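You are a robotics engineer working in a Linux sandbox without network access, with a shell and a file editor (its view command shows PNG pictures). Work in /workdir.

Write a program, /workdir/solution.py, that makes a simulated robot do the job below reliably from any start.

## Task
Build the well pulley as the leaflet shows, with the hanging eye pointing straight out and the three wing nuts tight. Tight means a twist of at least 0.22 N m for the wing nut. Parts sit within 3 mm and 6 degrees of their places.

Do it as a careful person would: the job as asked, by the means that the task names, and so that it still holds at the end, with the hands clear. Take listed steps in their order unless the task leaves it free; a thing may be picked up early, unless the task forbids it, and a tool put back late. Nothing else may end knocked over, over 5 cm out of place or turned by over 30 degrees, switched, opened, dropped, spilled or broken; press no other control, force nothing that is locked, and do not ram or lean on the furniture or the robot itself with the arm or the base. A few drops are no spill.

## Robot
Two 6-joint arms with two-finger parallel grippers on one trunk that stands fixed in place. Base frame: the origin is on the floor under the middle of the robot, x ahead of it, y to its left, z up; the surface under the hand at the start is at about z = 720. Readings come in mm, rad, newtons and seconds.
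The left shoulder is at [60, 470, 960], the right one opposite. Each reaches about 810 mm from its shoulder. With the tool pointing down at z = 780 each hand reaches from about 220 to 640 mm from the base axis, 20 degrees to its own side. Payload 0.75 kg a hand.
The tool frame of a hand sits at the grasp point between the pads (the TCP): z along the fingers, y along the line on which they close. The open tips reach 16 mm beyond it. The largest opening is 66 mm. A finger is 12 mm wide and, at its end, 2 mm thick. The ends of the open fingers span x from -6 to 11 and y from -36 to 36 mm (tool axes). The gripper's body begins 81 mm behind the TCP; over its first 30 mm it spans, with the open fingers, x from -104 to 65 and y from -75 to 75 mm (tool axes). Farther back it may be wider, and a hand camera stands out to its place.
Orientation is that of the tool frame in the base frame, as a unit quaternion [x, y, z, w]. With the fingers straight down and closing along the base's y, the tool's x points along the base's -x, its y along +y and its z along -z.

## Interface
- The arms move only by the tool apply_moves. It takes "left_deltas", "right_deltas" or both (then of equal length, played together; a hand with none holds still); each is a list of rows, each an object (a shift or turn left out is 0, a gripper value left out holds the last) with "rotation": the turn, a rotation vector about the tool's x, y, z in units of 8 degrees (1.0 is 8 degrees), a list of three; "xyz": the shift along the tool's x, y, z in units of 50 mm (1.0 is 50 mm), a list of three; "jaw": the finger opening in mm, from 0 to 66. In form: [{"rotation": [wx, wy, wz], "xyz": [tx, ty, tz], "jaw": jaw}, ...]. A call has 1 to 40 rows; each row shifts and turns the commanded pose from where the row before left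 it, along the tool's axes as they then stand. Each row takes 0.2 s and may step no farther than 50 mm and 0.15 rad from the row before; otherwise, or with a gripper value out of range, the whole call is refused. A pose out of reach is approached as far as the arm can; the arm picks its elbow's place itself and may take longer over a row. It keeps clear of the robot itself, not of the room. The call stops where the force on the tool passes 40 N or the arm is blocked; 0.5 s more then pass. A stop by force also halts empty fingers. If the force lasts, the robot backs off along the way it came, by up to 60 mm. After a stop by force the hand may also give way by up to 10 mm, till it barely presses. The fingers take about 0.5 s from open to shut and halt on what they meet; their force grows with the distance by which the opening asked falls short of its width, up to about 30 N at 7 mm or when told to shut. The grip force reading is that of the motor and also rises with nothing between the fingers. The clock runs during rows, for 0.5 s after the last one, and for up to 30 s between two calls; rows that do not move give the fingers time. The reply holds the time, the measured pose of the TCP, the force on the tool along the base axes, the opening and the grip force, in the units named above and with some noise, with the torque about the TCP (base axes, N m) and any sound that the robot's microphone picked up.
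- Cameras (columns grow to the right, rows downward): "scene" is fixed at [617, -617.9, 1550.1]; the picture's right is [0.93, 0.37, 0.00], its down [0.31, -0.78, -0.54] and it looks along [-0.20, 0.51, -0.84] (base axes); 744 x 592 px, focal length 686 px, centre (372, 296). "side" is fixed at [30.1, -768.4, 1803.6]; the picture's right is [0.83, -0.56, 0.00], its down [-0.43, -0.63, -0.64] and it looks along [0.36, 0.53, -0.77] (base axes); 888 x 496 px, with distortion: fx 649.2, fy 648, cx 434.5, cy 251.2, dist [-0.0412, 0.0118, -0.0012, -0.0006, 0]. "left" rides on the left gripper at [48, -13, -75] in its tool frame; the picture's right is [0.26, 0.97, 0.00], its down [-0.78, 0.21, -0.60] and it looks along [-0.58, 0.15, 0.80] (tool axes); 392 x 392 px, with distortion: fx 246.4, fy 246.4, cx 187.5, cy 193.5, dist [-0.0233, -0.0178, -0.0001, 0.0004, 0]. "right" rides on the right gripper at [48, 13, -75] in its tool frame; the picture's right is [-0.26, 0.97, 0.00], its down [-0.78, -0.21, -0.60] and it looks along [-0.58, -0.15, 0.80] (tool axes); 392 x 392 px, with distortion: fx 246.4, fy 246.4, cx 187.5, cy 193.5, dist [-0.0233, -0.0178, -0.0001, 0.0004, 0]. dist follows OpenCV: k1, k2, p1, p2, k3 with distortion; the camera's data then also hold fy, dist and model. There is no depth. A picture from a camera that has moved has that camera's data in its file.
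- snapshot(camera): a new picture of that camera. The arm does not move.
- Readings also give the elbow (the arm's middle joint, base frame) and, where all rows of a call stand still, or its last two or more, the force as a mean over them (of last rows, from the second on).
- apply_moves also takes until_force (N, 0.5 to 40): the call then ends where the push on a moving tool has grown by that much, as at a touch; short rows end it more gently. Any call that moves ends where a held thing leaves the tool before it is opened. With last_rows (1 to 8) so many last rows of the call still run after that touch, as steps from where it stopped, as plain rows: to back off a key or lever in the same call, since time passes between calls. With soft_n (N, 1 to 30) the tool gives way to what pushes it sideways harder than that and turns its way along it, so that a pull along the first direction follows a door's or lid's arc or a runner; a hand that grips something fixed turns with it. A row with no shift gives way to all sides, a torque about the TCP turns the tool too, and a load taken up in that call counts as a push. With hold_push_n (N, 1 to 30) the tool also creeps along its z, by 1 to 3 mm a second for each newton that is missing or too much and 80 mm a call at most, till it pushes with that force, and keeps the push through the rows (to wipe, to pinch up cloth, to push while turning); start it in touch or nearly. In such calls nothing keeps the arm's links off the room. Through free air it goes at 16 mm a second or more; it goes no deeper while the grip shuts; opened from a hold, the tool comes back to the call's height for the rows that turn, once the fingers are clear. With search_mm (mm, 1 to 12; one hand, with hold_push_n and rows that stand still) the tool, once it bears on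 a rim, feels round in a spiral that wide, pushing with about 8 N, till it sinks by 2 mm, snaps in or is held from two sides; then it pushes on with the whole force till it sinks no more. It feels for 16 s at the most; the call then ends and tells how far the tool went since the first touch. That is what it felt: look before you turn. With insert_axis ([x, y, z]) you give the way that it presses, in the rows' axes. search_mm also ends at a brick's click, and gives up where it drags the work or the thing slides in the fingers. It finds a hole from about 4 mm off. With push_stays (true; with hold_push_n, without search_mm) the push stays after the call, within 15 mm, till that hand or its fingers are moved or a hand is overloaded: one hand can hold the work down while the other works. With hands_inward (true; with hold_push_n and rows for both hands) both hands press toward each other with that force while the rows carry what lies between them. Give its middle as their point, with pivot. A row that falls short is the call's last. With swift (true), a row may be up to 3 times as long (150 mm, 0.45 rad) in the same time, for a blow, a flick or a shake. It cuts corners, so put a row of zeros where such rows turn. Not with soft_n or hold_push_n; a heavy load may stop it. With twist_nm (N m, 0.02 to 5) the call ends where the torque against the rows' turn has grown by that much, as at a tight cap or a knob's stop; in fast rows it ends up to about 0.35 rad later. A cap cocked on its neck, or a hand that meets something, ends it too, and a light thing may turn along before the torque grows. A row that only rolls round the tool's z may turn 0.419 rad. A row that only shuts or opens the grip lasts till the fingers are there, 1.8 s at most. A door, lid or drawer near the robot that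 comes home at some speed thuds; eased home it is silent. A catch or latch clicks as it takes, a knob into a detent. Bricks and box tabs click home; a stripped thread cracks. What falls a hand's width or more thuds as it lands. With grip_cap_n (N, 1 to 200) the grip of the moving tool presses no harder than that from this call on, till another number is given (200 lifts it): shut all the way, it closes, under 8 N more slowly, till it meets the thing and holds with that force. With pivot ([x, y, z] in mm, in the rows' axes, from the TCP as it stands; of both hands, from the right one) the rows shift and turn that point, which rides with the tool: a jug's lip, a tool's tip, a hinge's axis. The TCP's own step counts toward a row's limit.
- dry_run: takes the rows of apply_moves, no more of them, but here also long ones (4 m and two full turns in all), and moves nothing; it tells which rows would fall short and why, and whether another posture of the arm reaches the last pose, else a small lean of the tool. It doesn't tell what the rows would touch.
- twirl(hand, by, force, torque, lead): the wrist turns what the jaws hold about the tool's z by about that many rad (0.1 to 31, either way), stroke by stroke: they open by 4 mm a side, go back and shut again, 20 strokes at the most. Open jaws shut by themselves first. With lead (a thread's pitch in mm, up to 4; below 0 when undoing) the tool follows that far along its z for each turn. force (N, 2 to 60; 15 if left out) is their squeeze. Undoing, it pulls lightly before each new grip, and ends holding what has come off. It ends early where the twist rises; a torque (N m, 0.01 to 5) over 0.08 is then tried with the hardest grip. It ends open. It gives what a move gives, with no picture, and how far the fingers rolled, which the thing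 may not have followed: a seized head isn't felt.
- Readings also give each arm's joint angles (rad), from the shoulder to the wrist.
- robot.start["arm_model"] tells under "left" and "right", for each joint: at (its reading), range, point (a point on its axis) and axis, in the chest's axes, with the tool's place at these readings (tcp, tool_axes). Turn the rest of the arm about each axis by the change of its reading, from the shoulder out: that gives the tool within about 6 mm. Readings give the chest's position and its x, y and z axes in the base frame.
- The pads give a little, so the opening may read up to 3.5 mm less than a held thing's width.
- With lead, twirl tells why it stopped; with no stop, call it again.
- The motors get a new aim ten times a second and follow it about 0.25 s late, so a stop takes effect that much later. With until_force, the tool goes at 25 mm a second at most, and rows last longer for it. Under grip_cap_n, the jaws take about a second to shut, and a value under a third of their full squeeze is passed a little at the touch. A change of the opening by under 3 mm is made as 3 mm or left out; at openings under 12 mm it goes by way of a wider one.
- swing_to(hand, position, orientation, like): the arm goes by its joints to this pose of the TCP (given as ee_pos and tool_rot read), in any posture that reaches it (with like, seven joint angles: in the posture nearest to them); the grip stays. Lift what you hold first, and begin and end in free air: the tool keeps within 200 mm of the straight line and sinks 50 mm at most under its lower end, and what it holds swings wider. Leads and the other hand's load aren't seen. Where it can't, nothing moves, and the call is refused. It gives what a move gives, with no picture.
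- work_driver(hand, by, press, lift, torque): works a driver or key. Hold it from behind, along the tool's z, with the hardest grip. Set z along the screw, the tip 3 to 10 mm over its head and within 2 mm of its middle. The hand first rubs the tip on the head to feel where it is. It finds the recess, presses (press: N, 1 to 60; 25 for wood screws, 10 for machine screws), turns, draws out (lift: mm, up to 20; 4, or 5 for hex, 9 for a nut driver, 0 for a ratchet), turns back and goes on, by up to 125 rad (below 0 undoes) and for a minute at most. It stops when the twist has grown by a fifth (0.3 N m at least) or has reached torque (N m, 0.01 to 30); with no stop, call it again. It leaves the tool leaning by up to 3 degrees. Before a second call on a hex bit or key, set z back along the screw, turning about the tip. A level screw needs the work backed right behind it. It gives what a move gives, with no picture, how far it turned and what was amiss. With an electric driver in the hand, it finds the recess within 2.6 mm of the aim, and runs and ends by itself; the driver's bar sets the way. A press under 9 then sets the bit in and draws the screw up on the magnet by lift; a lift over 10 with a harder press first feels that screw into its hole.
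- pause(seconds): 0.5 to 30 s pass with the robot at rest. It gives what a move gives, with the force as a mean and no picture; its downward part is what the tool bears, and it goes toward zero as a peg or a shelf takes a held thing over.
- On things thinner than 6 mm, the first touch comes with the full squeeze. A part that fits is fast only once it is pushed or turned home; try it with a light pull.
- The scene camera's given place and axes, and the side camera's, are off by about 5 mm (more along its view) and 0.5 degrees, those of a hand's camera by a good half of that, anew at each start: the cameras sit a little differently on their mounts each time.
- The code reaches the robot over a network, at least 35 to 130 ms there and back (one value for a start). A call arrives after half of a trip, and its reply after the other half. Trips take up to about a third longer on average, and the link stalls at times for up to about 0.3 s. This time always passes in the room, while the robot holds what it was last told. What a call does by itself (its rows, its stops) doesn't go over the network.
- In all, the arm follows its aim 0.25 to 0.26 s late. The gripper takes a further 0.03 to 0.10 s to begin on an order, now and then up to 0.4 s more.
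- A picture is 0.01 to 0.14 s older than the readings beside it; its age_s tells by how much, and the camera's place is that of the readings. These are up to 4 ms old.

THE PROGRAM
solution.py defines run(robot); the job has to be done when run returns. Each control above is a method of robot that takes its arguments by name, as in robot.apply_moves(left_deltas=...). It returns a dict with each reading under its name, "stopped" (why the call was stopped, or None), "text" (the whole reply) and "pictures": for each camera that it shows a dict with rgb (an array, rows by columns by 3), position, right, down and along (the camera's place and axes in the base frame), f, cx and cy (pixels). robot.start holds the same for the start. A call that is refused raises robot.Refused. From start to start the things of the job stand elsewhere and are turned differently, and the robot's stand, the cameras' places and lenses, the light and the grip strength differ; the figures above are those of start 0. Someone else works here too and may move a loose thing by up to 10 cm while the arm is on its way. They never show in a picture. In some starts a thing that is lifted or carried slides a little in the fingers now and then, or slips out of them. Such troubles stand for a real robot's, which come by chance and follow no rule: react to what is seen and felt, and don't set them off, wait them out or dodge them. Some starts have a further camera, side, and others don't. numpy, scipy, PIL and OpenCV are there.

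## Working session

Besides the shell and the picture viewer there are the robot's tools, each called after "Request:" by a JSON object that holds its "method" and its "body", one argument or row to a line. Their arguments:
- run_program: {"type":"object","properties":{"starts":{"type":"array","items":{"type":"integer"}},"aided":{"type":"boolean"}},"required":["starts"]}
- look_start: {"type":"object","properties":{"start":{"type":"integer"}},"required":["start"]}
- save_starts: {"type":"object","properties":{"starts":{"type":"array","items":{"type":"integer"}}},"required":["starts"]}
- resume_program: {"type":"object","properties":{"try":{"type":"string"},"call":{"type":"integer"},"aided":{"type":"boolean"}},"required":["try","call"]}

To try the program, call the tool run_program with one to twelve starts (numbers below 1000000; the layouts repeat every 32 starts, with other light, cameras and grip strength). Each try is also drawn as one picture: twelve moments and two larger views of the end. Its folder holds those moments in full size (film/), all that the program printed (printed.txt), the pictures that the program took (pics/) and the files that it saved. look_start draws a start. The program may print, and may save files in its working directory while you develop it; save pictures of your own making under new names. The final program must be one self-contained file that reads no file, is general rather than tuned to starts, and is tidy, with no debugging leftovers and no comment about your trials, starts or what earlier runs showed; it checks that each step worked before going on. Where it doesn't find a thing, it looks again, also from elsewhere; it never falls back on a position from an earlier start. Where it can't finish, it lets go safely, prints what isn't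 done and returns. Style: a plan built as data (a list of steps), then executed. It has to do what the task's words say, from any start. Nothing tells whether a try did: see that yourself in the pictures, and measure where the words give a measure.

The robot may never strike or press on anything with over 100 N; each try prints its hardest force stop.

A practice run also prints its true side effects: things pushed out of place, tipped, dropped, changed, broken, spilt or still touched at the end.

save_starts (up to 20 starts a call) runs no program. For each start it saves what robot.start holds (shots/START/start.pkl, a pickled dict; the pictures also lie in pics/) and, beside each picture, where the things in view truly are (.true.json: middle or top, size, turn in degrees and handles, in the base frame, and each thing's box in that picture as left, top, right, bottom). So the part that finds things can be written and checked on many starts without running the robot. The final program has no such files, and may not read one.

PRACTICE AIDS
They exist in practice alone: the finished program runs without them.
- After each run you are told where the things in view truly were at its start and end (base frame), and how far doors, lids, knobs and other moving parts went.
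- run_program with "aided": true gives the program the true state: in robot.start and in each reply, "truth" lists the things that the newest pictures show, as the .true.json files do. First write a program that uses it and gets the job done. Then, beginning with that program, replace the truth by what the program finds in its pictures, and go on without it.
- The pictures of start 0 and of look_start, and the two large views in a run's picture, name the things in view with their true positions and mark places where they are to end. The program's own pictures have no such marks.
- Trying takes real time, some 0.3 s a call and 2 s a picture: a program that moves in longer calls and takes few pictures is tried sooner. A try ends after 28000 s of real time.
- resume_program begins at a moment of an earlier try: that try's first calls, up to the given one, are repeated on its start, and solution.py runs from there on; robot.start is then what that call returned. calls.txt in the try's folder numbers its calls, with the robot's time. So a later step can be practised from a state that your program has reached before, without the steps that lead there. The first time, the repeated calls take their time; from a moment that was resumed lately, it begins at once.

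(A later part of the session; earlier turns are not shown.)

```bash
cd /workdir; for s in 168 173; do echo == $s; awk '/Done: point the eye straight out/{f=1} f' runs/028_start$s/log.txt | grep -v "lowered left -\?0\.[0-6]" | grep -v "^\[[0-9|]*\]   nut .*w23.0  base" | cut -c1-620; done
```

```text
== 168
[601|118] Done: point the eye straight out. t897 cpu63
[605|120]  inspect nut [ 430 -148  728] y57 t87 s0.75 TRUE[ 431 -145  728] y57 t86
[605|120]  plan 24 0.1s None
[605|120]  rearrange True
[605|120]  plan 5880 0.3s None
[605|120]  plan 1680 0.2s None
[605|120]  plan 24 0.1s None
[605|120]  NUDGE
[615|122]   lowered left 2.0 F7
[620|122]   lowered left 2.6 F9
[625|123]   lowered left 4.9 F12
[627|123]  nudged nut [ 413 -138  728] y56 t86 s0.86 TRUE[ 431 -145  728] y57 t86
[627|123] TROUBLE  no grip takes the nut to its stud t940 cpu68
[627|123]  recover
[636|127]  inspect nut [ 427 -144  732] y72 t113 s0.43 TRUE[ 431 -145  728] y57 t86
[636|127]  plan 24 0.1s None
[636|127]  rearrange True
[636|127]  plan 5880 0.3s None
[636|127]  plan 1680 0.2s None
[636|127]  plan 24 0.1s None
[636|127]  NUDGE
[653|129]   lowered left 3.8 F8
[653|129] TROUBLE  the fingers met something on their way to the nut t986 cpu74
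[653|129]  recover
[662|133]  inspect nut [ 431 -147  731] y57 t66 s0.55 TRUE[ 431 -145  728] y57 t86
[662|133]  plan 24 0.1s None
[662|133]  rearrange True
[662|133]  plan 5880 0.4s None
[662|133]  plan 1680 0.2s None
[662|133]  plan 24 0.1s None
[662|133]  NUDGE
[677|136]  nudged nut [ 426 -127  731] y56 t68 s0.45 TRUE[ 426 -121  728] y15 t90
[677|136] TROUBLE  no grip takes the nut to its stud t1041 cpu81
[677|136]  recover
[686|140]  inspect nut [ 389 -240  739] y90 t0 s0.83 TRUE[ 390 -237  739] y-90 t0
[686|140]  plan 24 0.1s right cost 0.00 w39 tilt 0 rise 0.0
[701|144]  took w38.9 nut [ 389 -241  787] y-90 t1 s0.89 TRUE[ 390 -239  787] y-90 t0
[713|146]   lowered left 2.2 F7 [-0.4 -0.5 51.2] y135 t0.1 s0.80
[714|147]  let go nut [ 463 -106  785] y42 t0 s0.82 TRUE[ 463 -105  786] y42 t0 F7 handtilt 3
[717|148]  measure True [-0.1  0.1 51. ] y139 t0.2 s0.45 TRUE[ 463 -105  786] y42 t0
[735|152]   nut [-0.3  0.  50.6] y68 t0.2 s0.64 TRUE[ 463 -105  785] y-26 t0 q5 1.94 T0.08 w23.3  base y-93
[740|153]   nut [-0.4 -0.  50. ] y-103 t0.3 s0.70 TRUE[ 463 -105  785] y164 t0 q5 1.94 T-0.00 w22.9  base y-93
[747|154]   nut [-0.4 -0.  49.4] y67 t0.3 s0.70 TRUE[ 463 -105  784] y-26 t0 q5 1.95 T0.09 w23.7  base y-93
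[752|155]   nut [-0.4 -0.  48.9] y-103 t0.3 s0.73 TRUE[ 463 -105  784] y163 t0 q5 1.94 T-0.03 w22.9  base y-93
[757|156]   nut [-0.5 -0.  48.3] y77 t0.3 s0.77 TRUE[ 463 -105  783] y-17 t0 q5 1.94 T0.09 w23.7  base y-93
[760|157]   nut [-0.5 -0.  47.7] y-100 t0.3 s0.78 TRUE[ 462 -105  782] y166 t0 q5 1.94 T0.07 w23.7  base y-93
[763|158]   nut [-0.6 -0.1 47.1] y69 t0.3 s0.48 TRUE[ 462 -105  782] y-13 t0 q5 1.94 T0.01 w23.3  base y-94
[768|159]   nut [-0.6 -0.1 46.5] y-106 t0.3 s0.73 TRUE[ 462 -105  781] y160 t0 q5 1.95 T0.01 w22.9  base y-94
[771|160]   nut [-0.6 -0.1 45.9] y72 t0.3 s0.43 TRUE[ 462 -105  780] y-14 t0 q5 1.94 T0.05 w23.3  base y-94
[778|161]   nut [-0.6 -0.1 45.2] y-104 t0.3 s0.80 TRUE[ 462 -105  780] y162 t0 q5 1.95 T0.03 w22.9  base y-94
[781|162]   nut [-0.6 -0.1 44.6] y79 t0.3 s0.80 TRUE[ 462 -105  779] y-15 t0 q5 1.95 T0.03 w23.3  base y-94
[784|163]   nut [-0.6 -0.1 43.9] y-98 t0.3 s0.80 TRUE[ 461 -105  779] y167 t0 q5 1.95 T0.07 w23.7  base y-94
[789|163]   roll 23 q5 0.94 T0.06 w22.6 stopped in row 27 (right hand): the torque grew by the amount asked; the commanded pose is now the measured one
[791|164]   nut [-0.7 -0.3 43.2] y133 t0.3 s0.48 TRUE[ 461 -105  778] y39 t0 q5 0.94 T0.06 w22.6 st base y-95
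[792|164] Done: run a wing nut down over the eye. t1245 cpu87
[796|166]  inspect nut [ 424 -123  727] y14 t91 s0.78 TRUE[ 424 -121  728] y14 t90
[796|166]  plan 24 0.1s None
[796|166]  rearrange True
[796|166]  plan 6048 0.4s None
[796|166]  plan 1728 0.2s right cost 6.96 w9 tilt 7 rise 0.0
[813|170]  took w8.9 nut [ 423 -123  772] y14 t91 s0.90 TRUE[ 423 -122  772] y14 t91
[823|171]  let go nut [367  21 730] y135 t87 s0.86 TRUE[368  24 730] y135 t88 F-2 handtilt 9
[829|173]  inspect nut [373  27 727] y138 t85 s0.68 TRUE[373  29 728] y139 t90
[829|173]  plan 24 0.1s None
[829|173]  rearrange True
[829|173]  plan 6048 0.6s left cost 4.95 w39 tilt 14 rise 4.0
[843|175]   lowered left 3.9 F10
[843|175] TROUBLE  the fingers met something on their way to the nut t1354 cpu97
[843|175]  recover
[853|179]  inspect nut [ 426 -353  726] y-6 t118 s0.79 TRUE[ 426 -351  726] y-6 t117
[853|179]  plan 24 0.1s None
[853|179]  rearrange True
[853|179]  plan 5376 0.4s None
[853|179]  plan 1536 0.2s right cost 5.63 w39 tilt 2 rise 1.9
[873|183]  took w38.9 nut [ 429 -354  772] y-6 t117 s0.89 TRUE[ 429 -353  772] y-6 t117
[882|184]   lowered left 1.6 F7
[883|184]  let go nut [ 519 -308  738] y-135 t88 s0.80 TRUE[ 519 -305  737] y-135 t90 F-2 handtilt 31
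[889|186]  inspect nut [ 516 -304  735] y-134 t117 s0.90 TRUE[ 517 -302  735] y-134 t117
[889|186]  plan 24 0.1s None
[889|186]  rearrange True
[889|186]  plan 5376 0.5s right cost 4.50 w39 tilt 33 rise 2.6
[909|188]   lowered left 1.8 F9
[914|190]  took w38.9 nut [ 519 -303  782] y45 t118 s0.80 TRUE[ 519 -301  781] y-135 t117
[922|191]   lowered left 2.5 F8
[923|191]  let go nut [ 497 -269  743] y30 t30 s0.83 TRUE[ 499 -267  742] y-150 t29 F-2 handtilt 54
[929|193]  inspect nut [ 501 -278  739] y26 t0 s0.85 TRUE[ 502 -275  739] y-154 t0
[929|193]  plan 24 0.1s right cost 0.35 w39 tilt 6 rise 0.0
[945|197]  took w38.9 nut [ 501 -278  783] y-154 t1 s0.82 TRUE[ 501 -276  782] y-154 t0
[959|199]   lowered left 2.1 F14 [ 0.  -0.1 51.1] y45 t0.1 s0.82
[960|200]  let go nut [465 -27 786] y-50 t0 s0.77 TRUE[465 -26 786] y-50 t0 F14 handtilt 6
[963|201]  measure True [-0.1  0.1 51.1] y45 t0.1 s0.82 TRUE[465 -26 786] y-50 t0
[981|205]   nut [-0.3  0.1 50.8] y-101 t0.2 s0.79 TRUE[465 -26 785] y164 t0 q5 1.94 T0.05 w23.3  base y-95
[986|206]   nut [-0.2  0.  50.2] y82 t0.1 s0.77 TRUE[465 -26 784] y-13 t0 q5 1.94 T0.02 w23.7  base y-95
[992|207]   nut [-0.2 -0.  49.6] y-95 t0.1 s0.78 TRUE[465 -25 784] y170 t0 q5 1.94 T0.03 w22.9  base y-95
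[999|208]   nut [-0.2 -0.  49. ] y86 t0.1 s0.80 TRUE[465 -25 783] y-10 t0 q5 1.94 T0.10 w23.3  base y-95
[1004|209]   nut [-0.1 -0.  48.4] y-108 t0.1 s0.49 TRUE[465 -25 783] y172 t0 q5 1.93 T0.02 w23.7  base y-95
[1010|210]   nut [-0.1 -0.  47.8] y83 t0.1 s0.77 TRUE[465 -25 782] y-13 t0 q5 1.94 T0.05 w22.9  base y-95
[1016|211]   nut [-0.1 -0.1 47.2] y-96 t0.1 s0.83 TRUE[465 -25 781] y169 t0 q5 1.93 T-0.01 w22.9  base y-95
[1021|212]   nut [-0.  -0.1 46.5] y81 t0.1 s0.79 TRUE[465 -25 781] y-15 t0 q5 1.93 T0.08 w22.9  base y-95
[1028|213]   nut [-0.  -0.1 45.9] y-96 t0.1 s0.80 TRUE[465 -25 780] y168 t0 q5 1.93 T0.10 w23.7  base y-96
[1033|214]   nut [-0.  -0.1 45.3] y83 t0.1 s0.75 TRUE[465 -25 779] y-13 t0 q5 1.93 T0.03 w22.9  base y-96
[1040|215]   nut [-0.  -0.1 44.7] y-104 t0.1 s0.73 TRUE[465 -25 779] y161 t0 q5 1.93 T0.09 w23.3  base y-95
[1046|216]   nut [-0.  -0.1 44. ] y81 t0.1 s0.73 TRUE[465 -25 778] y-15 t0 q5 1.94 T0.05 w23.7  base y-96
[1049|216]   roll 23 q5 -0.26 T-0.02 w22.6 stopped in row 17 (right hand): the torque grew by the amount asked; the commanded pose is now the measured one
[1051|217]   nut [-0.  -0.2 43.7] y25 t0.1 s0.37 TRUE[465 -25 778] y-63 t0 q5 -0.26 T-0.02 w22.6  base y-96
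[1052|217] Done: run a wing nut down over the wheel. t1703 cpu115
[1056|219]  inspect nut [373  28 727] y-40 t89 s0.77 TRUE[373  29 728] y139 t90
[1056|219]  plan 24 0.1s None
[1056|219]  rearrange True
[1056|219]  plan 5880 0.2s None
[1056|219]  plan 1680 0.1s left cost 6.57 w9 tilt 5 rise 0.0
[1075|223]  took w8.9 nut [371  29 768] y139 t90 s0.97 TRUE[372  30 768] y138 t90
[1083|224]   lowered left 1.8 F9
[1084|224]  let go nut [550 349 740] y-165 t88 s0.84 TRUE[551 350 740] y-167 t88 F-3 handtilt 13
[1090|226]  inspect nut [551 353 737] y-173 t90 s0.89 TRUE[551 355 737] y-173 t90
[1090|226]  plan 24 0.1s None
[1090|226]  rearrange True
[1090|226]  plan 5712 0.6s None
[1090|226]  plan 1632 0.3s left cost 6.56 w9 tilt 6 rise 0.0
[1107|230]   hold moved 1.5 mm 0 deg s0.81 w8.9
[1107|230]  took w8.9 nut [552 355 784] y-173 t89 s0.81 TRUE[552 356 783] y-172 t89
[1117|231]  let go nut [365  97 728] y15 t88 s0.91 TRUE[368  98 728] y17 t88 F-3 handtilt 10
[1129|236]  inspect nut None
[1129|236]  look_over
[1143|243]  inspect nut [416  40 727] y169 t106 s0.83 TRUE[416  41 727] y168 t106
[1143|243]  plan 24 0.1s None
[1143|243]  rearrange True
[1143|243]  plan 5880 0.5s None
[1143|243]  plan 1680 0.3s left cost 7.67 w9 tilt 16 rise 0.0
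[1164|247]  took w8.9 nut [417  39 770] y169 t106 s0.92 TRUE[417  40 771] y167 t106
[1177|248]  let go nut [365  59 727] y15 t88 s0.88 TRUE[367  60 728] y16 t88 F-5 handtilt 13
[1183|250]  inspect nut [369  54 726] y13 t117 s0.77 TRUE[370  56 726] y13 t117
[1183|250]  plan 24 0.1s None
[1183|250]  plan 24 0.1s None
[1183|250]  NUDGE
[1206|253]  nudged nut [386  64 726] y13 t117 s0.67 TRUE[399  70 726] y9 t117
[1206|253] TROUBLE  no grip takes the nut to its stud t1992 cpu144
[1206|253]  recover
[1217|257]  inspect nut [399  69 726] y9 t118 s0.76 TRUE[399  70 726] y9 t117
[1217|257]  plan 24 0.1s None
[1217|257]  rearrange True
[1217|257]  plan 5880 0.4s None
[1217|257]  plan 1680 0.2s left cost 5.77 w39 tilt 4 rise 1.7
[1233|259]   lowered left 1.6 F11
[1244|261]  took w38.9 nut [397  68 767] y10 t118 s0.87 TRUE[398  70 766] y9 t117
[1255|262]  let go nut [384 116 728] y-59 t88 s0.85 TRUE[385 117 728] y-60 t88 F-4 handtilt 26
[1261|264]  inspect nut [380 113 727] y-58 t117 s0.73 TRUE[380 114 726] y-59 t117
[1261|264]  plan 24 0.1s None
[1261|264]  rearrange True
[1261|264]  plan 5880 1.4s right cost 4.64 w39 tilt 45 rise 3.1
[1288|266]   lowered left 2.0 F10
[1293|268]   hold moved 1.9 mm 0 deg s0.88 w38.9
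[1293|268]  took w38.9 nut [378 113 769] y-58 t116 s0.88 TRUE[379 114 769] y-59 t117
[1306|269]   lowered left 1.7 F10
[1307|269]  let go nut [365 -82 734] y30 t30 s0.90 TRUE[366 -79 734] y30 t30 F0 handtilt 42
[1313|271]  inspect nut [362 -76 730] y32 t0 s0.79 TRUE[363 -73 730] y32 t0
[1313|271]  plan 24 0.1s left cost 0.31 w39 tilt 18 rise 0.0
[1331|275]  took w38.9 nut [362 -74 770] y-148 t0 s0.85 TRUE[363 -72 771] y32 t0
[1346|277]   lowered left 5.6 F9 [ 0.6  1.  54.6] y15 t0.3 s0.92
[1355|279]   lowered left 5.5 F7 [ 0.7  0.7 54.5] y15 t0.3 s0.89
[1371|281]   lowered left 6.8 F9 [ 0.7  2.5 55.8] y15 t0.6 s0.88
[1391|283]   lowered left 1.6 F13 [ 0.8  0.8 50.6] y15 t0.5 s0.87
[1392|284]  let go nut [473  47 785] y-81 t0 s0.88 TRUE[473  49 786] y99 t0 F13 handtilt 19
[1395|285]  measure True [ 0.5  0.  51. ] y16 t0.2 s0.89 TRUE[473  49 786] y99 t0
[1413|289]   nut [ 0.4 -0.  50.5] y171 t0.3 s0.77 TRUE[476  48 785] y-106 t0 q5 1.94 T0.01 w23.3  base y-97
[1419|290]   nut [ 0.4 -0.  49.8] y-13 t0.3 s0.72 TRUE[478  48 784] y69 t0 q5 1.95 T-0.02 w22.9  base y-98
[1425|291]   nut [ 0.4 -0.  49.2] y173 t0.3 s0.74 TRUE[479  48 784] y-105 t0 q5 1.95 T0.06 w22.9  base y-98
[1431|292]   nut [ 0.4  0.  48.5] y-6 t0.3 s0.80 TRUE[480  48 783] y74 t0 q5 1.94 T0.08 w23.3  base y-99
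[1436|293]   nut [ 0.4  0.  47.9] y176 t0.3 s0.84 TRUE[481  48 782] y-105 t0 q5 1.94 T0.04 w23.7  base y-100
[1441|294]   nut [ 0.4 -0.  47.3] y-5 t0.2 s0.79 TRUE[482  48 782] y75 t0 q5 1.94 T0.09 w22.9  base y-100
[1448|295]   nut [ 0.4  0.  46.7] y175 t0.2 s0.83 TRUE[483  48 781] y-106 t0 q5 1.94 T0.07 w23.3  base y-101
[1455|296]   nut [ 0.4 -0.  46. ] y-8 t0.3 s0.54 TRUE[485  48 781] y76 t0 q5 1.94 T0.07 w23.3  base y-101
[1460|297]   nut [ 0.4 -0.  45.3] y178 t0.3 s0.75 TRUE[487  48 780] y-105 t0 q5 1.94 T0.07 w23.7  base y-102
[1465|298]   nut [ 0.4 -0.  44.6] y-3 t0.3 s0.72 TRUE[488  48 779] y74 t0 q5 1.94 T0.06 w22.6  base y-103
[1470|299]   nut [ 0.4 -0.  43.9] y177 t0.3 s0.72 TRUE[489  48 779] y-107 t0 q5 1.95 T0.09 w22.9  base y-104
[1473|299]   roll 23 q5 1.78 T-0.01 w22.9 stopped in row 34 (left hand): the torque grew by the amount asked; the commanded pose is now the measured one
[1475|300]   nut [ 0.5 -0.  43.5] y0 t0.3 s0.34 TRUE[491  48 778] y84 t0 q5 1.78 T-0.01 w22.9 s base y-106
[1476|300] Done: run a wing nut down over the sleeve. t2435 cpu163
[1482|302]  measure False [-1.  -0.   4.3] y2 t0.4 s0.88 TRUE[ 443 -122  747] y-105 t0
[1482|302] Done: see that the eye still points straight out. t2457 cpu164
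[1532|306]   nut [-0.  -0.1 43.8] y-27 t0.3 s0.75 TRUE[468 -26 778] y-135 t0  base y-108
[1532|306]   wrench tilt 6 -33/-0.03/1/14 -33/-0.05/-2/14 -33/0.02/4/14 -33/-0.02/1/14 -33/0.02/7/14 -33/0.02/14/14 -33/0.07/14/14 -34/0.03/16/14 -34/0.11/20/14 -30/0.22/19/14 -27/0.21/23/14 -23/0.22/22/14 -19/0.17/20/14 -16/0.21/26/14 -12/0.21/21/14 -8/0.25/22/14 -5/0.25/28/14 -1/0.28/27/14 3/0.28/23/14 6/0.26/21/14 10/0.33/28/14 12/0.32/21/14 14/0.29/23/14 17/0.32/24/14 19/0.31/21/14 21/0.38/24/14 24/0.35/25/14 26/0.34/25/14 29/0.35/24/14 31/0.34/22/14 34/0.39/25/14 36/0.33/23/14 38/0.43/25/14 40/0.40/24/14 40/0.04/-5/14
[1533|307]  measure True [ 0.1 -0.1 43.7] y-27 t0.1 s0.76 TRUE[468 -26 778] y-135 t0
[1558|310]   wrench tilt 6 20/-0.05/5/14 20/-0.02/-2/14 20/-0.02/2/14 20/-0.06/4/14 20/-0.04/6/14 20/-0.06/13/14 20/-0.07/15/14 20/-0.05/15/14 20/-0.08/21/14 20/-0.04/17/14 23/-0.09/1/14
[1558|310] TROUBLE  the right hand did not get there: stopped in row 3 (right hand): the force on the tool passed its limit at 40 N (the readings are from after the stop); the commanded pose is now the measured one t2547 cpu166
[1558|310]  recover
[1608|316]   nut [ 0.1 -0.1 43.6] y-46 t0.2 s0.37 TRUE[465 -29 778] y-140 t0  base y-108
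[1608|316]   wrench tilt 7 18/-0.04/-1/14 18/-0.05/-1/14 18/-0.05/2/14 18/-0.11/3/14 18/-0.09/8/14 18/-0.09/10/14 18/-0.06/10/14 18/-0.10/13/14 19/-0.13/20/14 19/-0.09/21/14 22/-0.00/20/14 25/0.21/18/14 29/0.16/17/14 32/0.21/24/14 36/0.27/20/14 39/0.30/29/14 42/0.44/23/14 44/0.63/26/15 46/0.81/30/15 46/0.07/-0/15
[1609|317]  measure True [-0.  -0.  43.6] y-32 t0.1 s0.60 TRUE[465 -29 778] y-140 t0
[1609|317] Done: tighten the nut over the wheel. t2634 cpu169
[1658|321]   nut [-0.8 -0.2 43.4] y85 t0.3 s0.30 TRUE[439 -99 778] y-11 t0  base y-112
[1658|321]   wrench tilt 1 38/0.03/5/14 38/-0.04/-2/14 38/-0.05/0/14 38/-0.07/1/14 38/-0.00/9/14 38/-0.03/14/14 38/-0.01/13/14 38/-0.10/18/14 38/-0.06/19/14 38/-0.03/22/14 41/0.08/20/14 45/0.09/20/14 48/0.16/23/14 51/0.17/23/14 54/0.22/24/14 58/0.22/23/14 61/0.36/26/14 64/0.37/24/14 66/0.36/26/14 69/0.36/24/14 71/0.38/24/14 73/0.42/23/14 75/0.42/21/14 77/0.42/24/14 80/0.45/23/14 82/0.44/24/14 84/0.45/26/14 86/0.52/25/14 89/0.54/26/14 90/0.53/28/14 91/-0.11/-3/14
[1659|322]  measure True [-0.2 -0.  43.4] y106 t0.0 s0.50 TRUE[439 -99 778] y-11 t0
[1659|322] Done: tighten the nut over the eye. t2693 cpu170
[1680|325]   wrench tilt 10 99/-0.00/3/10
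[1680|325] TROUBLE  the fingers shut to 10.0 mm on the nut's hub t2727 cpu171
[1680|325]  recover
[1743|331]   nut [ 0.5 -0.  43.4] y-60 t0.3 s0.38 TRUE[500  40 778] y-12 t0  base y-114
[1743|331]   wrench tilt 11 95/-0.01/0/14 95/0.04/2/14 95/-0.06/3/14 95/0.06/4/14 95/0.05/10/14 95/0.08/12/14 95/0.17/11/14 95/0.15/17/14 95/0.19/17/14 95/0.18/22/14 91/0.24/26/14 87/0.23/27/14 83/0.05/25/14 79/0.12/26/14 75/0.10/27/14 71/0.12/24/14 67/0.10/20/14 63/0.19/23/14 59/0.15/20/14 55/0.16/21/14 51/0.14/20/14 47/0.17/23/14 43/0.12/22/14 39/0.09/22/15 36/0.12/24/15 32/0.13/22/15 28/0.16/22/15 24/0.14/21/15 21/0.19/24/15 17/0.22/24/15 14/0.15/22/15 11/0.16/18/15 7/0.14/13/15 4/0.18/7/15 4/0.03/0/15
< truncated lines 201-281 >
...60]  recover
[881|167]  inspect nut None
[881|167]  look_over
[895|174]  inspect nut [ 473 -132  732] y-50 t107 s0.75 TRUE[ 473 -131  732] y-49 t108
[895|174]  plan 24 0.1s None
[895|174]  rearrange True
[895|174]  plan 5880 0.2s None
[895|174]  plan 1680 0.2s right cost 9.46 w9 tilt 34 rise 2.3
[915|178]   hold moved 0.4 mm 0 deg s0.44 w8.6
[915|178]  took w8.6 nut [ 473 -133  771] y-50 t105 s0.44 TRUE[ 473 -132  771] y-50 t105
[926|179]  let go nut [ 504 -322  737] y45 t88 s1.00 TRUE[ 504 -321  737] y44 t89 F-4 handtilt 23
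[932|181]  inspect nut [ 507 -325  736] y49 t117 s0.79 TRUE[ 507 -324  735] y49 t117
[932|181]  plan 24 0.1s None
[932|181]  rearrange True
[932|181]  plan 5880 0.6s right cost 4.22 w39 tilt 39 rise 2.2
[950|183]   lowered left 1.7 F10
[955|185]  took w38.9 nut [ 506 -326  778] y-131 t115 s0.75 TRUE[ 506 -325  777] y49 t117
[967|186]   lowered left 2.0 F8
[968|186]  let go nut [539 -98 738] y-0 t30 s0.69 TRUE[540 -98 738] y-179 t37 F-3 handtilt 49
[974|188]  inspect nut [ 540 -106  735] y1 t0 s0.71 TRUE[ 540 -106  735] y-179 t0
[974|188]  plan 24 0.1s right cost 0.32 w39 tilt 18 rise 0.0
[990|192]  took w38.9 nut [ 543 -105  782] y1 t1 s0.87 TRUE[ 543 -105  781] y-179 t1
[1006|194]   lowered left 1.8 F12 [-0.8  0.7 50.8] y30 t0.4 s0.81
[1007|195]  let go nut [ 444 -115  785] y-61 t0 s0.82 TRUE[ 443 -114  786] y119 t0 F12 handtilt 18
[1010|196]  measure True [-0.5  0.2 51.2] y26 t0.1 s0.45 TRUE[ 444 -114  786] y119 t0
[1030|200]   nut [-0.6  0.5 50.4] y-104 t0.1 s0.53 TRUE[ 444 -114  785] y-14 t0 q5 1.94 T0.07 w23.5  base y-91
[1037|201]   nut [-0.7  0.6 49.7] y75 t0.1 s0.57 TRUE[ 443 -114  785] y165 t0 q5 1.94 T0.06 w23.8  base y-91
[1049|203]   nut [-0.7  0.6 48.3] y76 t0.1 s0.55 TRUE[ 443 -114  783] y166 t0 q5 1.93 T0.08 w23.5  base y-92
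[1056|204]   nut [-0.7  0.6 47.7] y-109 t0.1 s0.43 TRUE[ 443 -114  783] y-12 t0 q5 1.94 T0.04 w23.8  base y-92
[1062|205]   nut [-0.8  0.6 47.1] y75 t0.1 s0.56 TRUE[ 443 -114  782] y164 t0 q5 1.93 T0.09 w23.2  base y-92
[1069|206]   nut [-0.8  0.6 46.4] y-103 t0.1 s0.54 TRUE[ 443 -114  781] y-13 t0 q5 1.94 T0.02 w23.8  base y-92
[1077|208]   nut [-0.7  0.6 45.1] y-102 t0.2 s0.48 TRUE[ 443 -114  780] y-13 t0 q5 1.93 T0.11 w23.5  base y-92
[1080|209]   nut [-0.8  0.6 44.5] y79 t0.1 s0.52 TRUE[ 443 -114  780] y168 t0 q5 1.94 T0.07 w23.8  base y-92
[1083|210]   nut [-0.8  0.7 43.8] y-105 t0.2 s0.48 TRUE[ 442 -115  779] y-16 t0 q5 1.94 T0.02 w23.2  base y-92
[1089|211]   nut [-0.8  0.7 43.2] y77 t0.1 s0.58 TRUE[ 442 -115  778] y164 t0 q5 1.94 T0.07 w23.2  base y-92
[1090|211]   roll 23 q5 -0.23 T-0.05 w23.2 stopped in row 17 (right hand): the torque grew by the amount asked; the commanded pose is now the measured one
[1092|212]   nut [-0.8  0.8 43.2] y23 t0.1 s0.50 TRUE[ 439 -116  778] y110 t0 q5 -0.23 T-0.05 w23.2  base y-94
[1093|212] Done: run a wing nut down over the eye. t1626 cpu106
[1098|214]  inspect nut [ 452 -405  726] y13 t118 s0.67 TRUE[ 452 -403  726] y12 t117
[1098|214]  plan 24 0.1s None
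[1098|214]  rearrange True
[1098|214]  plan 6048 0.5s None
[1098|214]  plan 1728 0.3s right cost 5.30 w39 tilt 4 rise 1.1
[1119|218]  took w38.9 nut [ 455 -404  773] y12 t119 s0.70 TRUE[ 455 -402  772] y13 t117
[1131|219]  let go nut [ 524 -361  736] y-180 t88 s0.86 TRUE[ 524 -360  737] y-179 t98 F-2 handtilt 25
[1137|221]  inspect nut [ 524 -358  736] y-179 t120 s0.73 TRUE[ 524 -357  735] y-179 t117
[1137|221]  plan 24 0.1s None
[1137|221]  rearrange True
[1137|221]  plan 6048 0.7s right cost 4.52 w39 tilt 36 rise 2.2
[1154|223]   lowered left 2.2 F8
[1159|225]   hold moved 1.3 mm 5 deg s0.78 w38.9
[1159|225]  took w38.9 nut [ 523 -357  776] y1 t113 s0.78 TRUE[ 523 -356  777] y-179 t116
[1161|226]   hold moved 0.2 mm 4 deg s0.65 w38.9
[1168|226]   lowered left 1.7 F10
[1169|226]  let go nut [518 -98 738] y0 t30 s0.65 TRUE[519 -99 738] y-180 t38 F-3 handtilt 53
[1175|228]  inspect nut [ 518 -107  735] y-2 t0 s0.75 TRUE[ 518 -106  735] y178 t0
[1175|228]  plan 24 0.1s right cost 0.07 w39 tilt 6 rise 0.0
[1188|232]  took w38.9 nut [ 520 -106  778] y-2 t1 s0.80 TRUE[ 520 -106  778] y178 t0
[1202|234]   lowered left 2.5 F11 [-0.9 -0.1 51.5] y45 t0.1 s0.72
[1203|235]  let go nut [444 -43 785] y-48 t2 s0.79 TRUE[444 -42 786] y132 t0 F11 handtilt 7
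[1206|236]  measure True [-0.6  0.3 51.3] y45 t0.1 s0.74 TRUE[444 -42 786] y132 t0
[1224|240]   nut [-0.6  0.3 50.7] y-97 t0.2 s0.56 TRUE[444 -42 785] y-10 t0 q5 1.93 T0.07 w23.5  base y-93
[1234|242]   nut [-0.6  0.4 49.3] y-97 t0.3 s0.61 TRUE[444 -42 784] y-9 t0 q5 1.93 T0.07 w23.5  base y-93
[1239|243]   nut [-0.7  0.4 48.6] y87 t0.3 s0.63 TRUE[444 -42 783] y173 t0 q5 1.92 T0.05 w23.5  base y-93
[1249|245]   nut [-0.6  0.4 47.3] y73 t0.3 s0.45 TRUE[443 -42 782] y171 t0 q5 1.93 T0.06 w23.5  base y-94
[1252|246]   nut [-0.6  0.5 46.6] y-97 t0.3 s0.60 TRUE[443 -42 781] y-10 t0 q5 1.93 T0.06 w23.8  base y-93
[1257|247]   nut [-0.6  0.5 45.9] y83 t0.3 s0.49 TRUE[443 -42 781] y172 t0 q5 1.93 T0.04 w23.2  base y-93
[1264|248]   nut [-0.6  0.5 45.3] y-96 t0.3 s0.65 TRUE[443 -42 780] y-10 t0 q5 1.93 T0.02 w23.5  base y-94
[1271|249]   nut [-0.6  0.5 44.7] y85 t0.3 s0.65 TRUE[443 -42 780] y172 t0 q5 1.92 T0.02 w24.0  base y-94
[1276|250]   nut [-0.6  0.5 44. ] y-94 t0.3 s0.59 TRUE[443 -42 779] y-7 t0 q5 1.93 T0.10 w23.2  base y-94
[1281|251]   nut [-0.6  0.5 43.4] y73 t0.2 s0.40 TRUE[443 -42 778] y172 t0 q5 1.94 T0.02 w23.5  base y-94
[1286|251]   roll 23 q5 -0.28 T0.03 w21.3 stopped in row 17 (right hand): the torque grew by the amount asked; the commanded pose is now the measured one
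[1288|252]   nut [-0.6  0.5 43.3] y27 t0.3 s0.43 TRUE[443 -43 778] y112 t0 q5 -0.28 T0.03 w21.3 s base y-94
[1289|252] Done: run a wing nut down over the wheel. t1955 cpu127
[1293|254]  inspect nut [ 343 -301  728] y155 t93 s0.68 TRUE[ 343 -300  728] y154 t90
[1293|254]  plan 24 0.1s None
[1293|254]  rearrange True
[1293|254]  plan 6048 0.4s right cost 6.23 w39 tilt 15 rise 4.5
[1293|254]  plan 1728 0.1s None
[1312|258]   hold moved 2.6 mm 2 deg s0.84 w38.9
[1312|258]  took w38.9 nut [ 346 -301  771] y-27 t91 s0.84 TRUE[ 345 -301  773] y152 t91
[1321|259]   lowered left 2.0 F10
[1322|259]  let go nut [ 502 -322  742] y30 t30 s0.84 TRUE[ 504 -322  742] y-151 t30 F-4 handtilt 59
[1328|261]  inspect nut [ 508 -330  739] y31 t0 s0.74 TRUE[ 508 -329  739] y-149 t0
[1328|261]  plan 24 0.1s right cost 0.73 w39 tilt 18 rise 0.0
[1346|265]  took w38.9 nut [ 507 -330  784] y-149 t0 s0.92 TRUE[ 507 -329  783] y-149 t0
[1362|267]   lowered left 1.7 F10 [ 0.   0.1 50.7] y60 t0.1 s0.81
[1363|268]  let go nut [448  31 785] y-34 t0 s0.78 TRUE[448  31 786] y-34 t0 F10 handtilt 19
[1366|269]  measure True [ 0.6  0.7 50.9] y59 t0.2 s0.82 TRUE[448  31 786] y-34 t0
[1391|273]   nut [ 0.7  0.6 50.7] y-20 t0.3 s0.61 TRUE[449  31 785] y-114 t0 q5 1.94 T0.04 w23.2  base y-94
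[1396|274]   nut [ 0.7  0.6 50.1] y157 t0.3 s0.44 TRUE[450  31 785] y70 t0 q5 1.94 T0.05 w23.5  base y-94
[1401|275]   nut [ 0.7  0.7 49.5] y-16 t0.2 s0.65 TRUE[450  31 784] y-109 t0 q5 1.94 T-0.01 w24.0  base y-94
[1406|276]   nut [ 0.7  0.8 48.9] y162 t0.2 s0.75 TRUE[450  31 783] y67 t0 q5 1.94 T0.04 w23.5  base y-94
[1411|277]   nut [ 0.7  0.8 48.3] y-15 t0.2 s0.69 TRUE[450  31 783] y-109 t0 q5 1.95 T0.07 w23.8  base y-94
[1416|278]   nut [ 0.6  0.9 47.7] y165 t0.2 s0.71 TRUE[451  31 782] y70 t0 q5 1.95 T0.07 w23.2  base y-94
[1421|279]   nut [ 0.6  0.9 47.1] y-13 t0.2 s0.73 TRUE[452  31 782] y-107 t0 q5 1.94 T0.04 w23.5  base y-95
[1428|280]   nut [ 0.6  1.  46.4] y165 t0.2 s0.69 TRUE[452  31 781] y70 t0 q5 1.95 T0.02 w24.0  base y-95
[1433|281]   nut [ 0.6  1.  45.7] y-14 t0.2 s0.72 TRUE[452  31 780] y-109 t0 q5 1.94 T0.05 w23.5  base y-95
[1442|283]   nut [ 0.6  1.  44.4] y-14 t0.1 s0.81 TRUE[453  31 779] y-110 t0 q5 1.94 T0.06 w23.5  base y-96
[1449|284]   nut [ 0.6  1.  43.8] y165 t0.1 s0.81 TRUE[454  31 778] y69 t0 q5 1.94 T0.09 w23.8  base y-96
[1454|284]   roll 23 q5 0.74 T-0.04 w22.7 stopped in row 25 (left hand): the torque grew by the amount asked; the commanded pose is now the measured one
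[1456|285]   nut [ 0.6  1.  43.3] y49 t0.2 s0.52 TRUE[454  31 778] y-42 t0 q5 0.74 T-0.04 w22.7 s base y-96
[1457|285] Done: run a wing nut down over the sleeve. t2243 cpu139
[1463|287]  measure False [-0.6  0.2  4.5] y-3 t0.2 s0.63 TRUE[ 432 -144  747] y-100 t0
[1463|287] Done: see that the eye still points straight out. t2264 cpu140
[1524|291]   nut [-0.6  0.6 43.3] y-40 t0.2 s0.61 TRUE[442 -44 778] y42 t0  base y-98
[1524|291]   wrench tilt 1 -43/-0.03/1/14 -43/-0.04/-3/14 -43/-0.06/6/14 -43/-0.12/1/14 -43/-0.06/9/14 -43/-0.11/10/14 -43/-0.12/10/14 -43/-0.10/12/14 -43/-0.05/17/14 -43/-0.02/17/14 -41/0.14/24/14 -37/0.18/21/14 -34/0.18/27/14 -30/0.17/24/14 -27/0.20/20/14 -23/0.20/23/14 -20/0.22/24/14 -17/0.26/24/14 -13/0.21/23/14 -10/0.20/23/15 -7/0.34/28/15 -3/0.22/25/15 0/0.32/24/15 4/0.33/23/15 8/0.41/21/15 10/0.36/24/15 12/0.37/26/15 14/0.38/26/15 17/0.38/25/15 19/0.36/24/15 21/0.47/26/15 23/0.42/25/15 25/0.42/26/15 27/0.47/22/15 30/0.40/23/15 32/0.44/25/15 35/0.49/23/15 37/0.44/23/15 39/0.50/28/15 41/0.55/24/15 41/0.19/-2
[1525|292]  measure True [-0.4  0.2 43.4] y-40 t0.1 s0.64 TRUE[442 -44 778] y42 t0
[1525|292] Done: tighten the nut over the wheel. t2337 cpu142
[1581|296]   nut [-0.9  0.8 43.2] y-42 t0.1 s0.24 TRUE[ 427 -117  778] y44 t0  base y-105
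[1581|296]   wrench tilt 1 -42/-0.05/1/14 -42/-0.01/-2/14 -42/-0.02/0/14 -42/-0.03/2/14 -42/-0.06/5/14 -42/-0.04/10/14 -42/-0.03/10/14 -42/-0.01/14/14 -42/-0.07/19/14 -42/-0.08/21/14 -39/0.08/20/14 -36/0.06/24/14 -32/0.10/24/14 -29/0.18/20/14 -26/0.12/24/14 -23/0.11/23/14 -19/0.16/24/14 -15/0.13/21/14 -12/0.16/25/14 -9/0.20/26/14 -5/0.21/22/14 -2/0.16/22/14 1/0.24/22/15 5/0.27/24/15 8/0.23/23/15 11/0.32/24/15 15/0.35/25/15 18/0.34/29/15 20/0.35/25/15 22/0.36/25/15 25/0.37/22/15 27/0.41/26/15 29/0.45/30/15 31/0.46/25/15 33/0.45/24/15 35/0.53/24/15 37/0.52/24/15 37/0.11/-2/15
[1582|297]  measure True [-0.2  0.  43.2] y-30 t0.1 s0.44 TRUE[ 427 -117  778] y44 t0
[1582|297] Done: tighten the nut over the eye. t2405 cpu144
[1641|301]   nut [ 0.6  0.9 43.5] y-23 t0.3 s0.38 TRUE[462  29 778] y-147 t0  base y-103
[1641|301]   wrench tilt 7 -19/0.05/-1/14 -19/-0.01/2/14 -19/-0.01/3/14 -19/0.01/5/14 -19/0.04/6/14 -19/-0.00/8/14 -19/-0.09/11/14 -19/0.02/15/14 -19/-0.01/18/14 -19/-0.01/21/14 -22/0.09/25/14 -26/0.09/24/14 -30/0.14/25/14 -34/0.12/25/14 -37/0.19/25/14 -41/0.16/25/14 -44/0.14/24/14 -48/0.13/24/14 -52/0.15/22/14 -56/0.17/22/14 -59/0.18/22/14 -63/0.13/23/14 -67/0.06/22/14 -70/0.14/26/14 -74/0.16/23/14 -78/0.13/22/14 -81/0.17/26/14 -85/0.18/29/14 -88/0.15/22/14 -92/0.15/21/14 -95/0.15/23/14 -99/0.14/24/14 -102/0.14/22/14 -105/0.15/25/14 -109/0.13/23/14 -112/0.17/22/14 -116/0.13/21/14 -119/0.14/18/14 -123/0.14/14/14 
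[1642|302]  measure True [ 0.3  0.2 43.4] y-43 t0.0 s0.87 TRUE[462  29 778] y-147 t0
[1661|305]   roll 23 q5 -0.53 T0.05 w23.5 stopped in row 11 (left hand): the torque grew by the amount asked; the commanded pose is now the measured one
[1663|306]   nut [ 0.6  0.3 43.2] y-53 t0.3 s0.48 TRUE[461  29 778] y-149 t0 q5 -0.53 T0.05 w23.5 s base y-105
[1727|310]   nut [ 0.6  0.2 43.2] y-123 t0.4 s0.27 TRUE[462  32 778] y134 t0  base y-113
[1727|310]   wrench tilt 5 56/0.06/-0/14 56/0.04/-0/14 56/0.05/0/14 56/0.14/8/14 56/0.19/5/14 56/0.19/10/14 56/0.11/13/14 56/0.10/17/14 56/0.10/21/14 56/0.01/23/14 52/0.21/25/14 49/0.21/24/14 45/0.20/27/14 41/0.19/24/14 38/0.21/24/14 34/0.21/22/14 31/0.17/24/15 27/0.22/25/15 23/0.29/26/15 20/0.29/26/15 16/0.32/32/15 14/0.26/26/15 11/0.30/25/15 9/0.30/25/15 7/0.31/25/15 4/0.32/25/15 2/0.29/25/15 -0/0.34/25/15 -3/0.35/24/15 -5/0.32/24/15 -8/0.31/25/15 -10/0.37/23/15 -12/0.34/25/15 -14/0.41/29/15 -17/0.35/25/15 -19/0.41/26/15 -22/0.39/27/15 -24/0.40/28/15 -26/0.42/24/15 -28/0.52/24/15 -30/0.51/24/15 -33/0.53/27/15 -
[1728|311]  measure True [ 0.2  0.2 46.1] y-113 t0.1 s0.75 TRUE[462  32 778] y134 t0
[1743|314]   roll 23 q5 0.96 T-0.00 w23.2 stopped in row 6 (left hand): the torque grew by the amount asked; the commanded pose is now the measured one
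[1745|315]   nut [ 0.3  0.2 45.6] y-128 t0.1 s0.29 TRUE[462  28 781] y117 t4 q5 0.96 T-0.00 w23.2 s base y-131
[1750|315]   roll 23 q5 1.27 T0.02 w23.2 stopped in row 6 (left hand): the torque grew by the amount asked; the commanded pose is now the measured one
[1752|316]   refit studded strap s0.27
[1752|316]   nut [ 0.3  0.2 45.6] y-138 t0.0 s0.69 TRUE[466  21 780] y89 t3 q5 1.27 T0.02 w23.2 st base y-134
[1752|316] TROUBLE  the pulley is not where it was seen t2621 cpu149
[1752|316]  recover
[1757|318]   refit studded strap s0.18
[1757|318]  look_over
[1808|327]   refit studded strap s0.23
[1808|327]   nut [ 0.4  0.4 45.3] y-153 t0.1 s0.32 TRUE[449  15 779] y61 t2  base y-151
[1808|327]   wrench tilt 8 99/0.08/0/15 99/-0.04/1/15 99/-0.03/4/15 99/0.02/6/15 99/0.04/8/15 99/0.18/11/15 99/0.24/13/15 99/0.19/16/15 100/0.34/18/15 100/0.33/20/15 97/0.49/23/15 93/0.48/24/15 90/0.39/24/15 87/0.38/24/15 85/0.40/25/15 82/0.32/23/15 80/0.37/24/15 77/0.38/22/15 74/0.37/21/15 74/0.08/1/15
[1808|327] TROUBLE  the pulley is not where it was seen t2740 cpu157
[1808|327]  recover
[1813|329]   refit studded strap s0.23
[1813|329]  look_over
[1834|336]   lowered left 19.5 F9
[1834|336]   wrench tilt 7 
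[1834|336] TROUBLE  the fingers met something on their way to the nut t2830 cpu164
[1834|336]  recover
[1849|340]   lowered left 18.6 F12
[1849|340]   wrench tilt 7 
[1849|340] TROUBLE  the fingers met something on their way to the nut t2857 cpu166
[1849|340]  recover
[1906|346]   refit studded strap s0.09
[1906|346]   nut [ 0.4  0.5 45.1] y168 t0.2 s0.00 TRUE[405  12 777] y-7 t4  base y172
[1906|346]   wrench tilt 7 58/0.20/-0/15 58/0.08/0/15 58/-0.02/1/15 58/0.06/3/15 58/0.07/4/15 58/0.13/9/15 58/0.09/13/15 58/0.09/17/15 58/0.09/20/15 58/0.04/22/15 55/0.17/24/15 51/0.18/24/15 47/0.15/24/15 43/0.12/24/15 40/0.17/25/15 36/0.18/26/15 32/0.22/26/15 29/0.31/26/15 25/0.26/26/15 21/0.27/25/15 18/0.34/26/15 15/0.45/27/15 12/0.36/25/15 10/0.50/26/15 7/0.42/23/15 5/0.56/25/15 5/0.15/2/15
[1906|346] TROUBLE  the pulley is not where it was seen t2956 cpu170
[1906|346]  recover
[1912|348]   refit studded strap s0.10
[1912|348]  look_over
[1942|355]   lowered left 6.5 F9
[1942|355]   wrench tilt 1 
[1942|355] TROUBLE  the fingers met something on their way to the nut t3054 cpu175
[1942|355]  recover
[1965|359]   lowered left 5.6 F9
[1965|359]   wrench tilt 2 
[1965|359] TROUBLE  the fingers met something on their way to the nut t3088 cpu177
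[1965|359]  recover
[1968|359] Not done: tighten the nut over the sleeve; try the nut over the wheel again; try the nut over the eye again; try the nut over the sleeve again; check the pulley. t3100 cpu177
```

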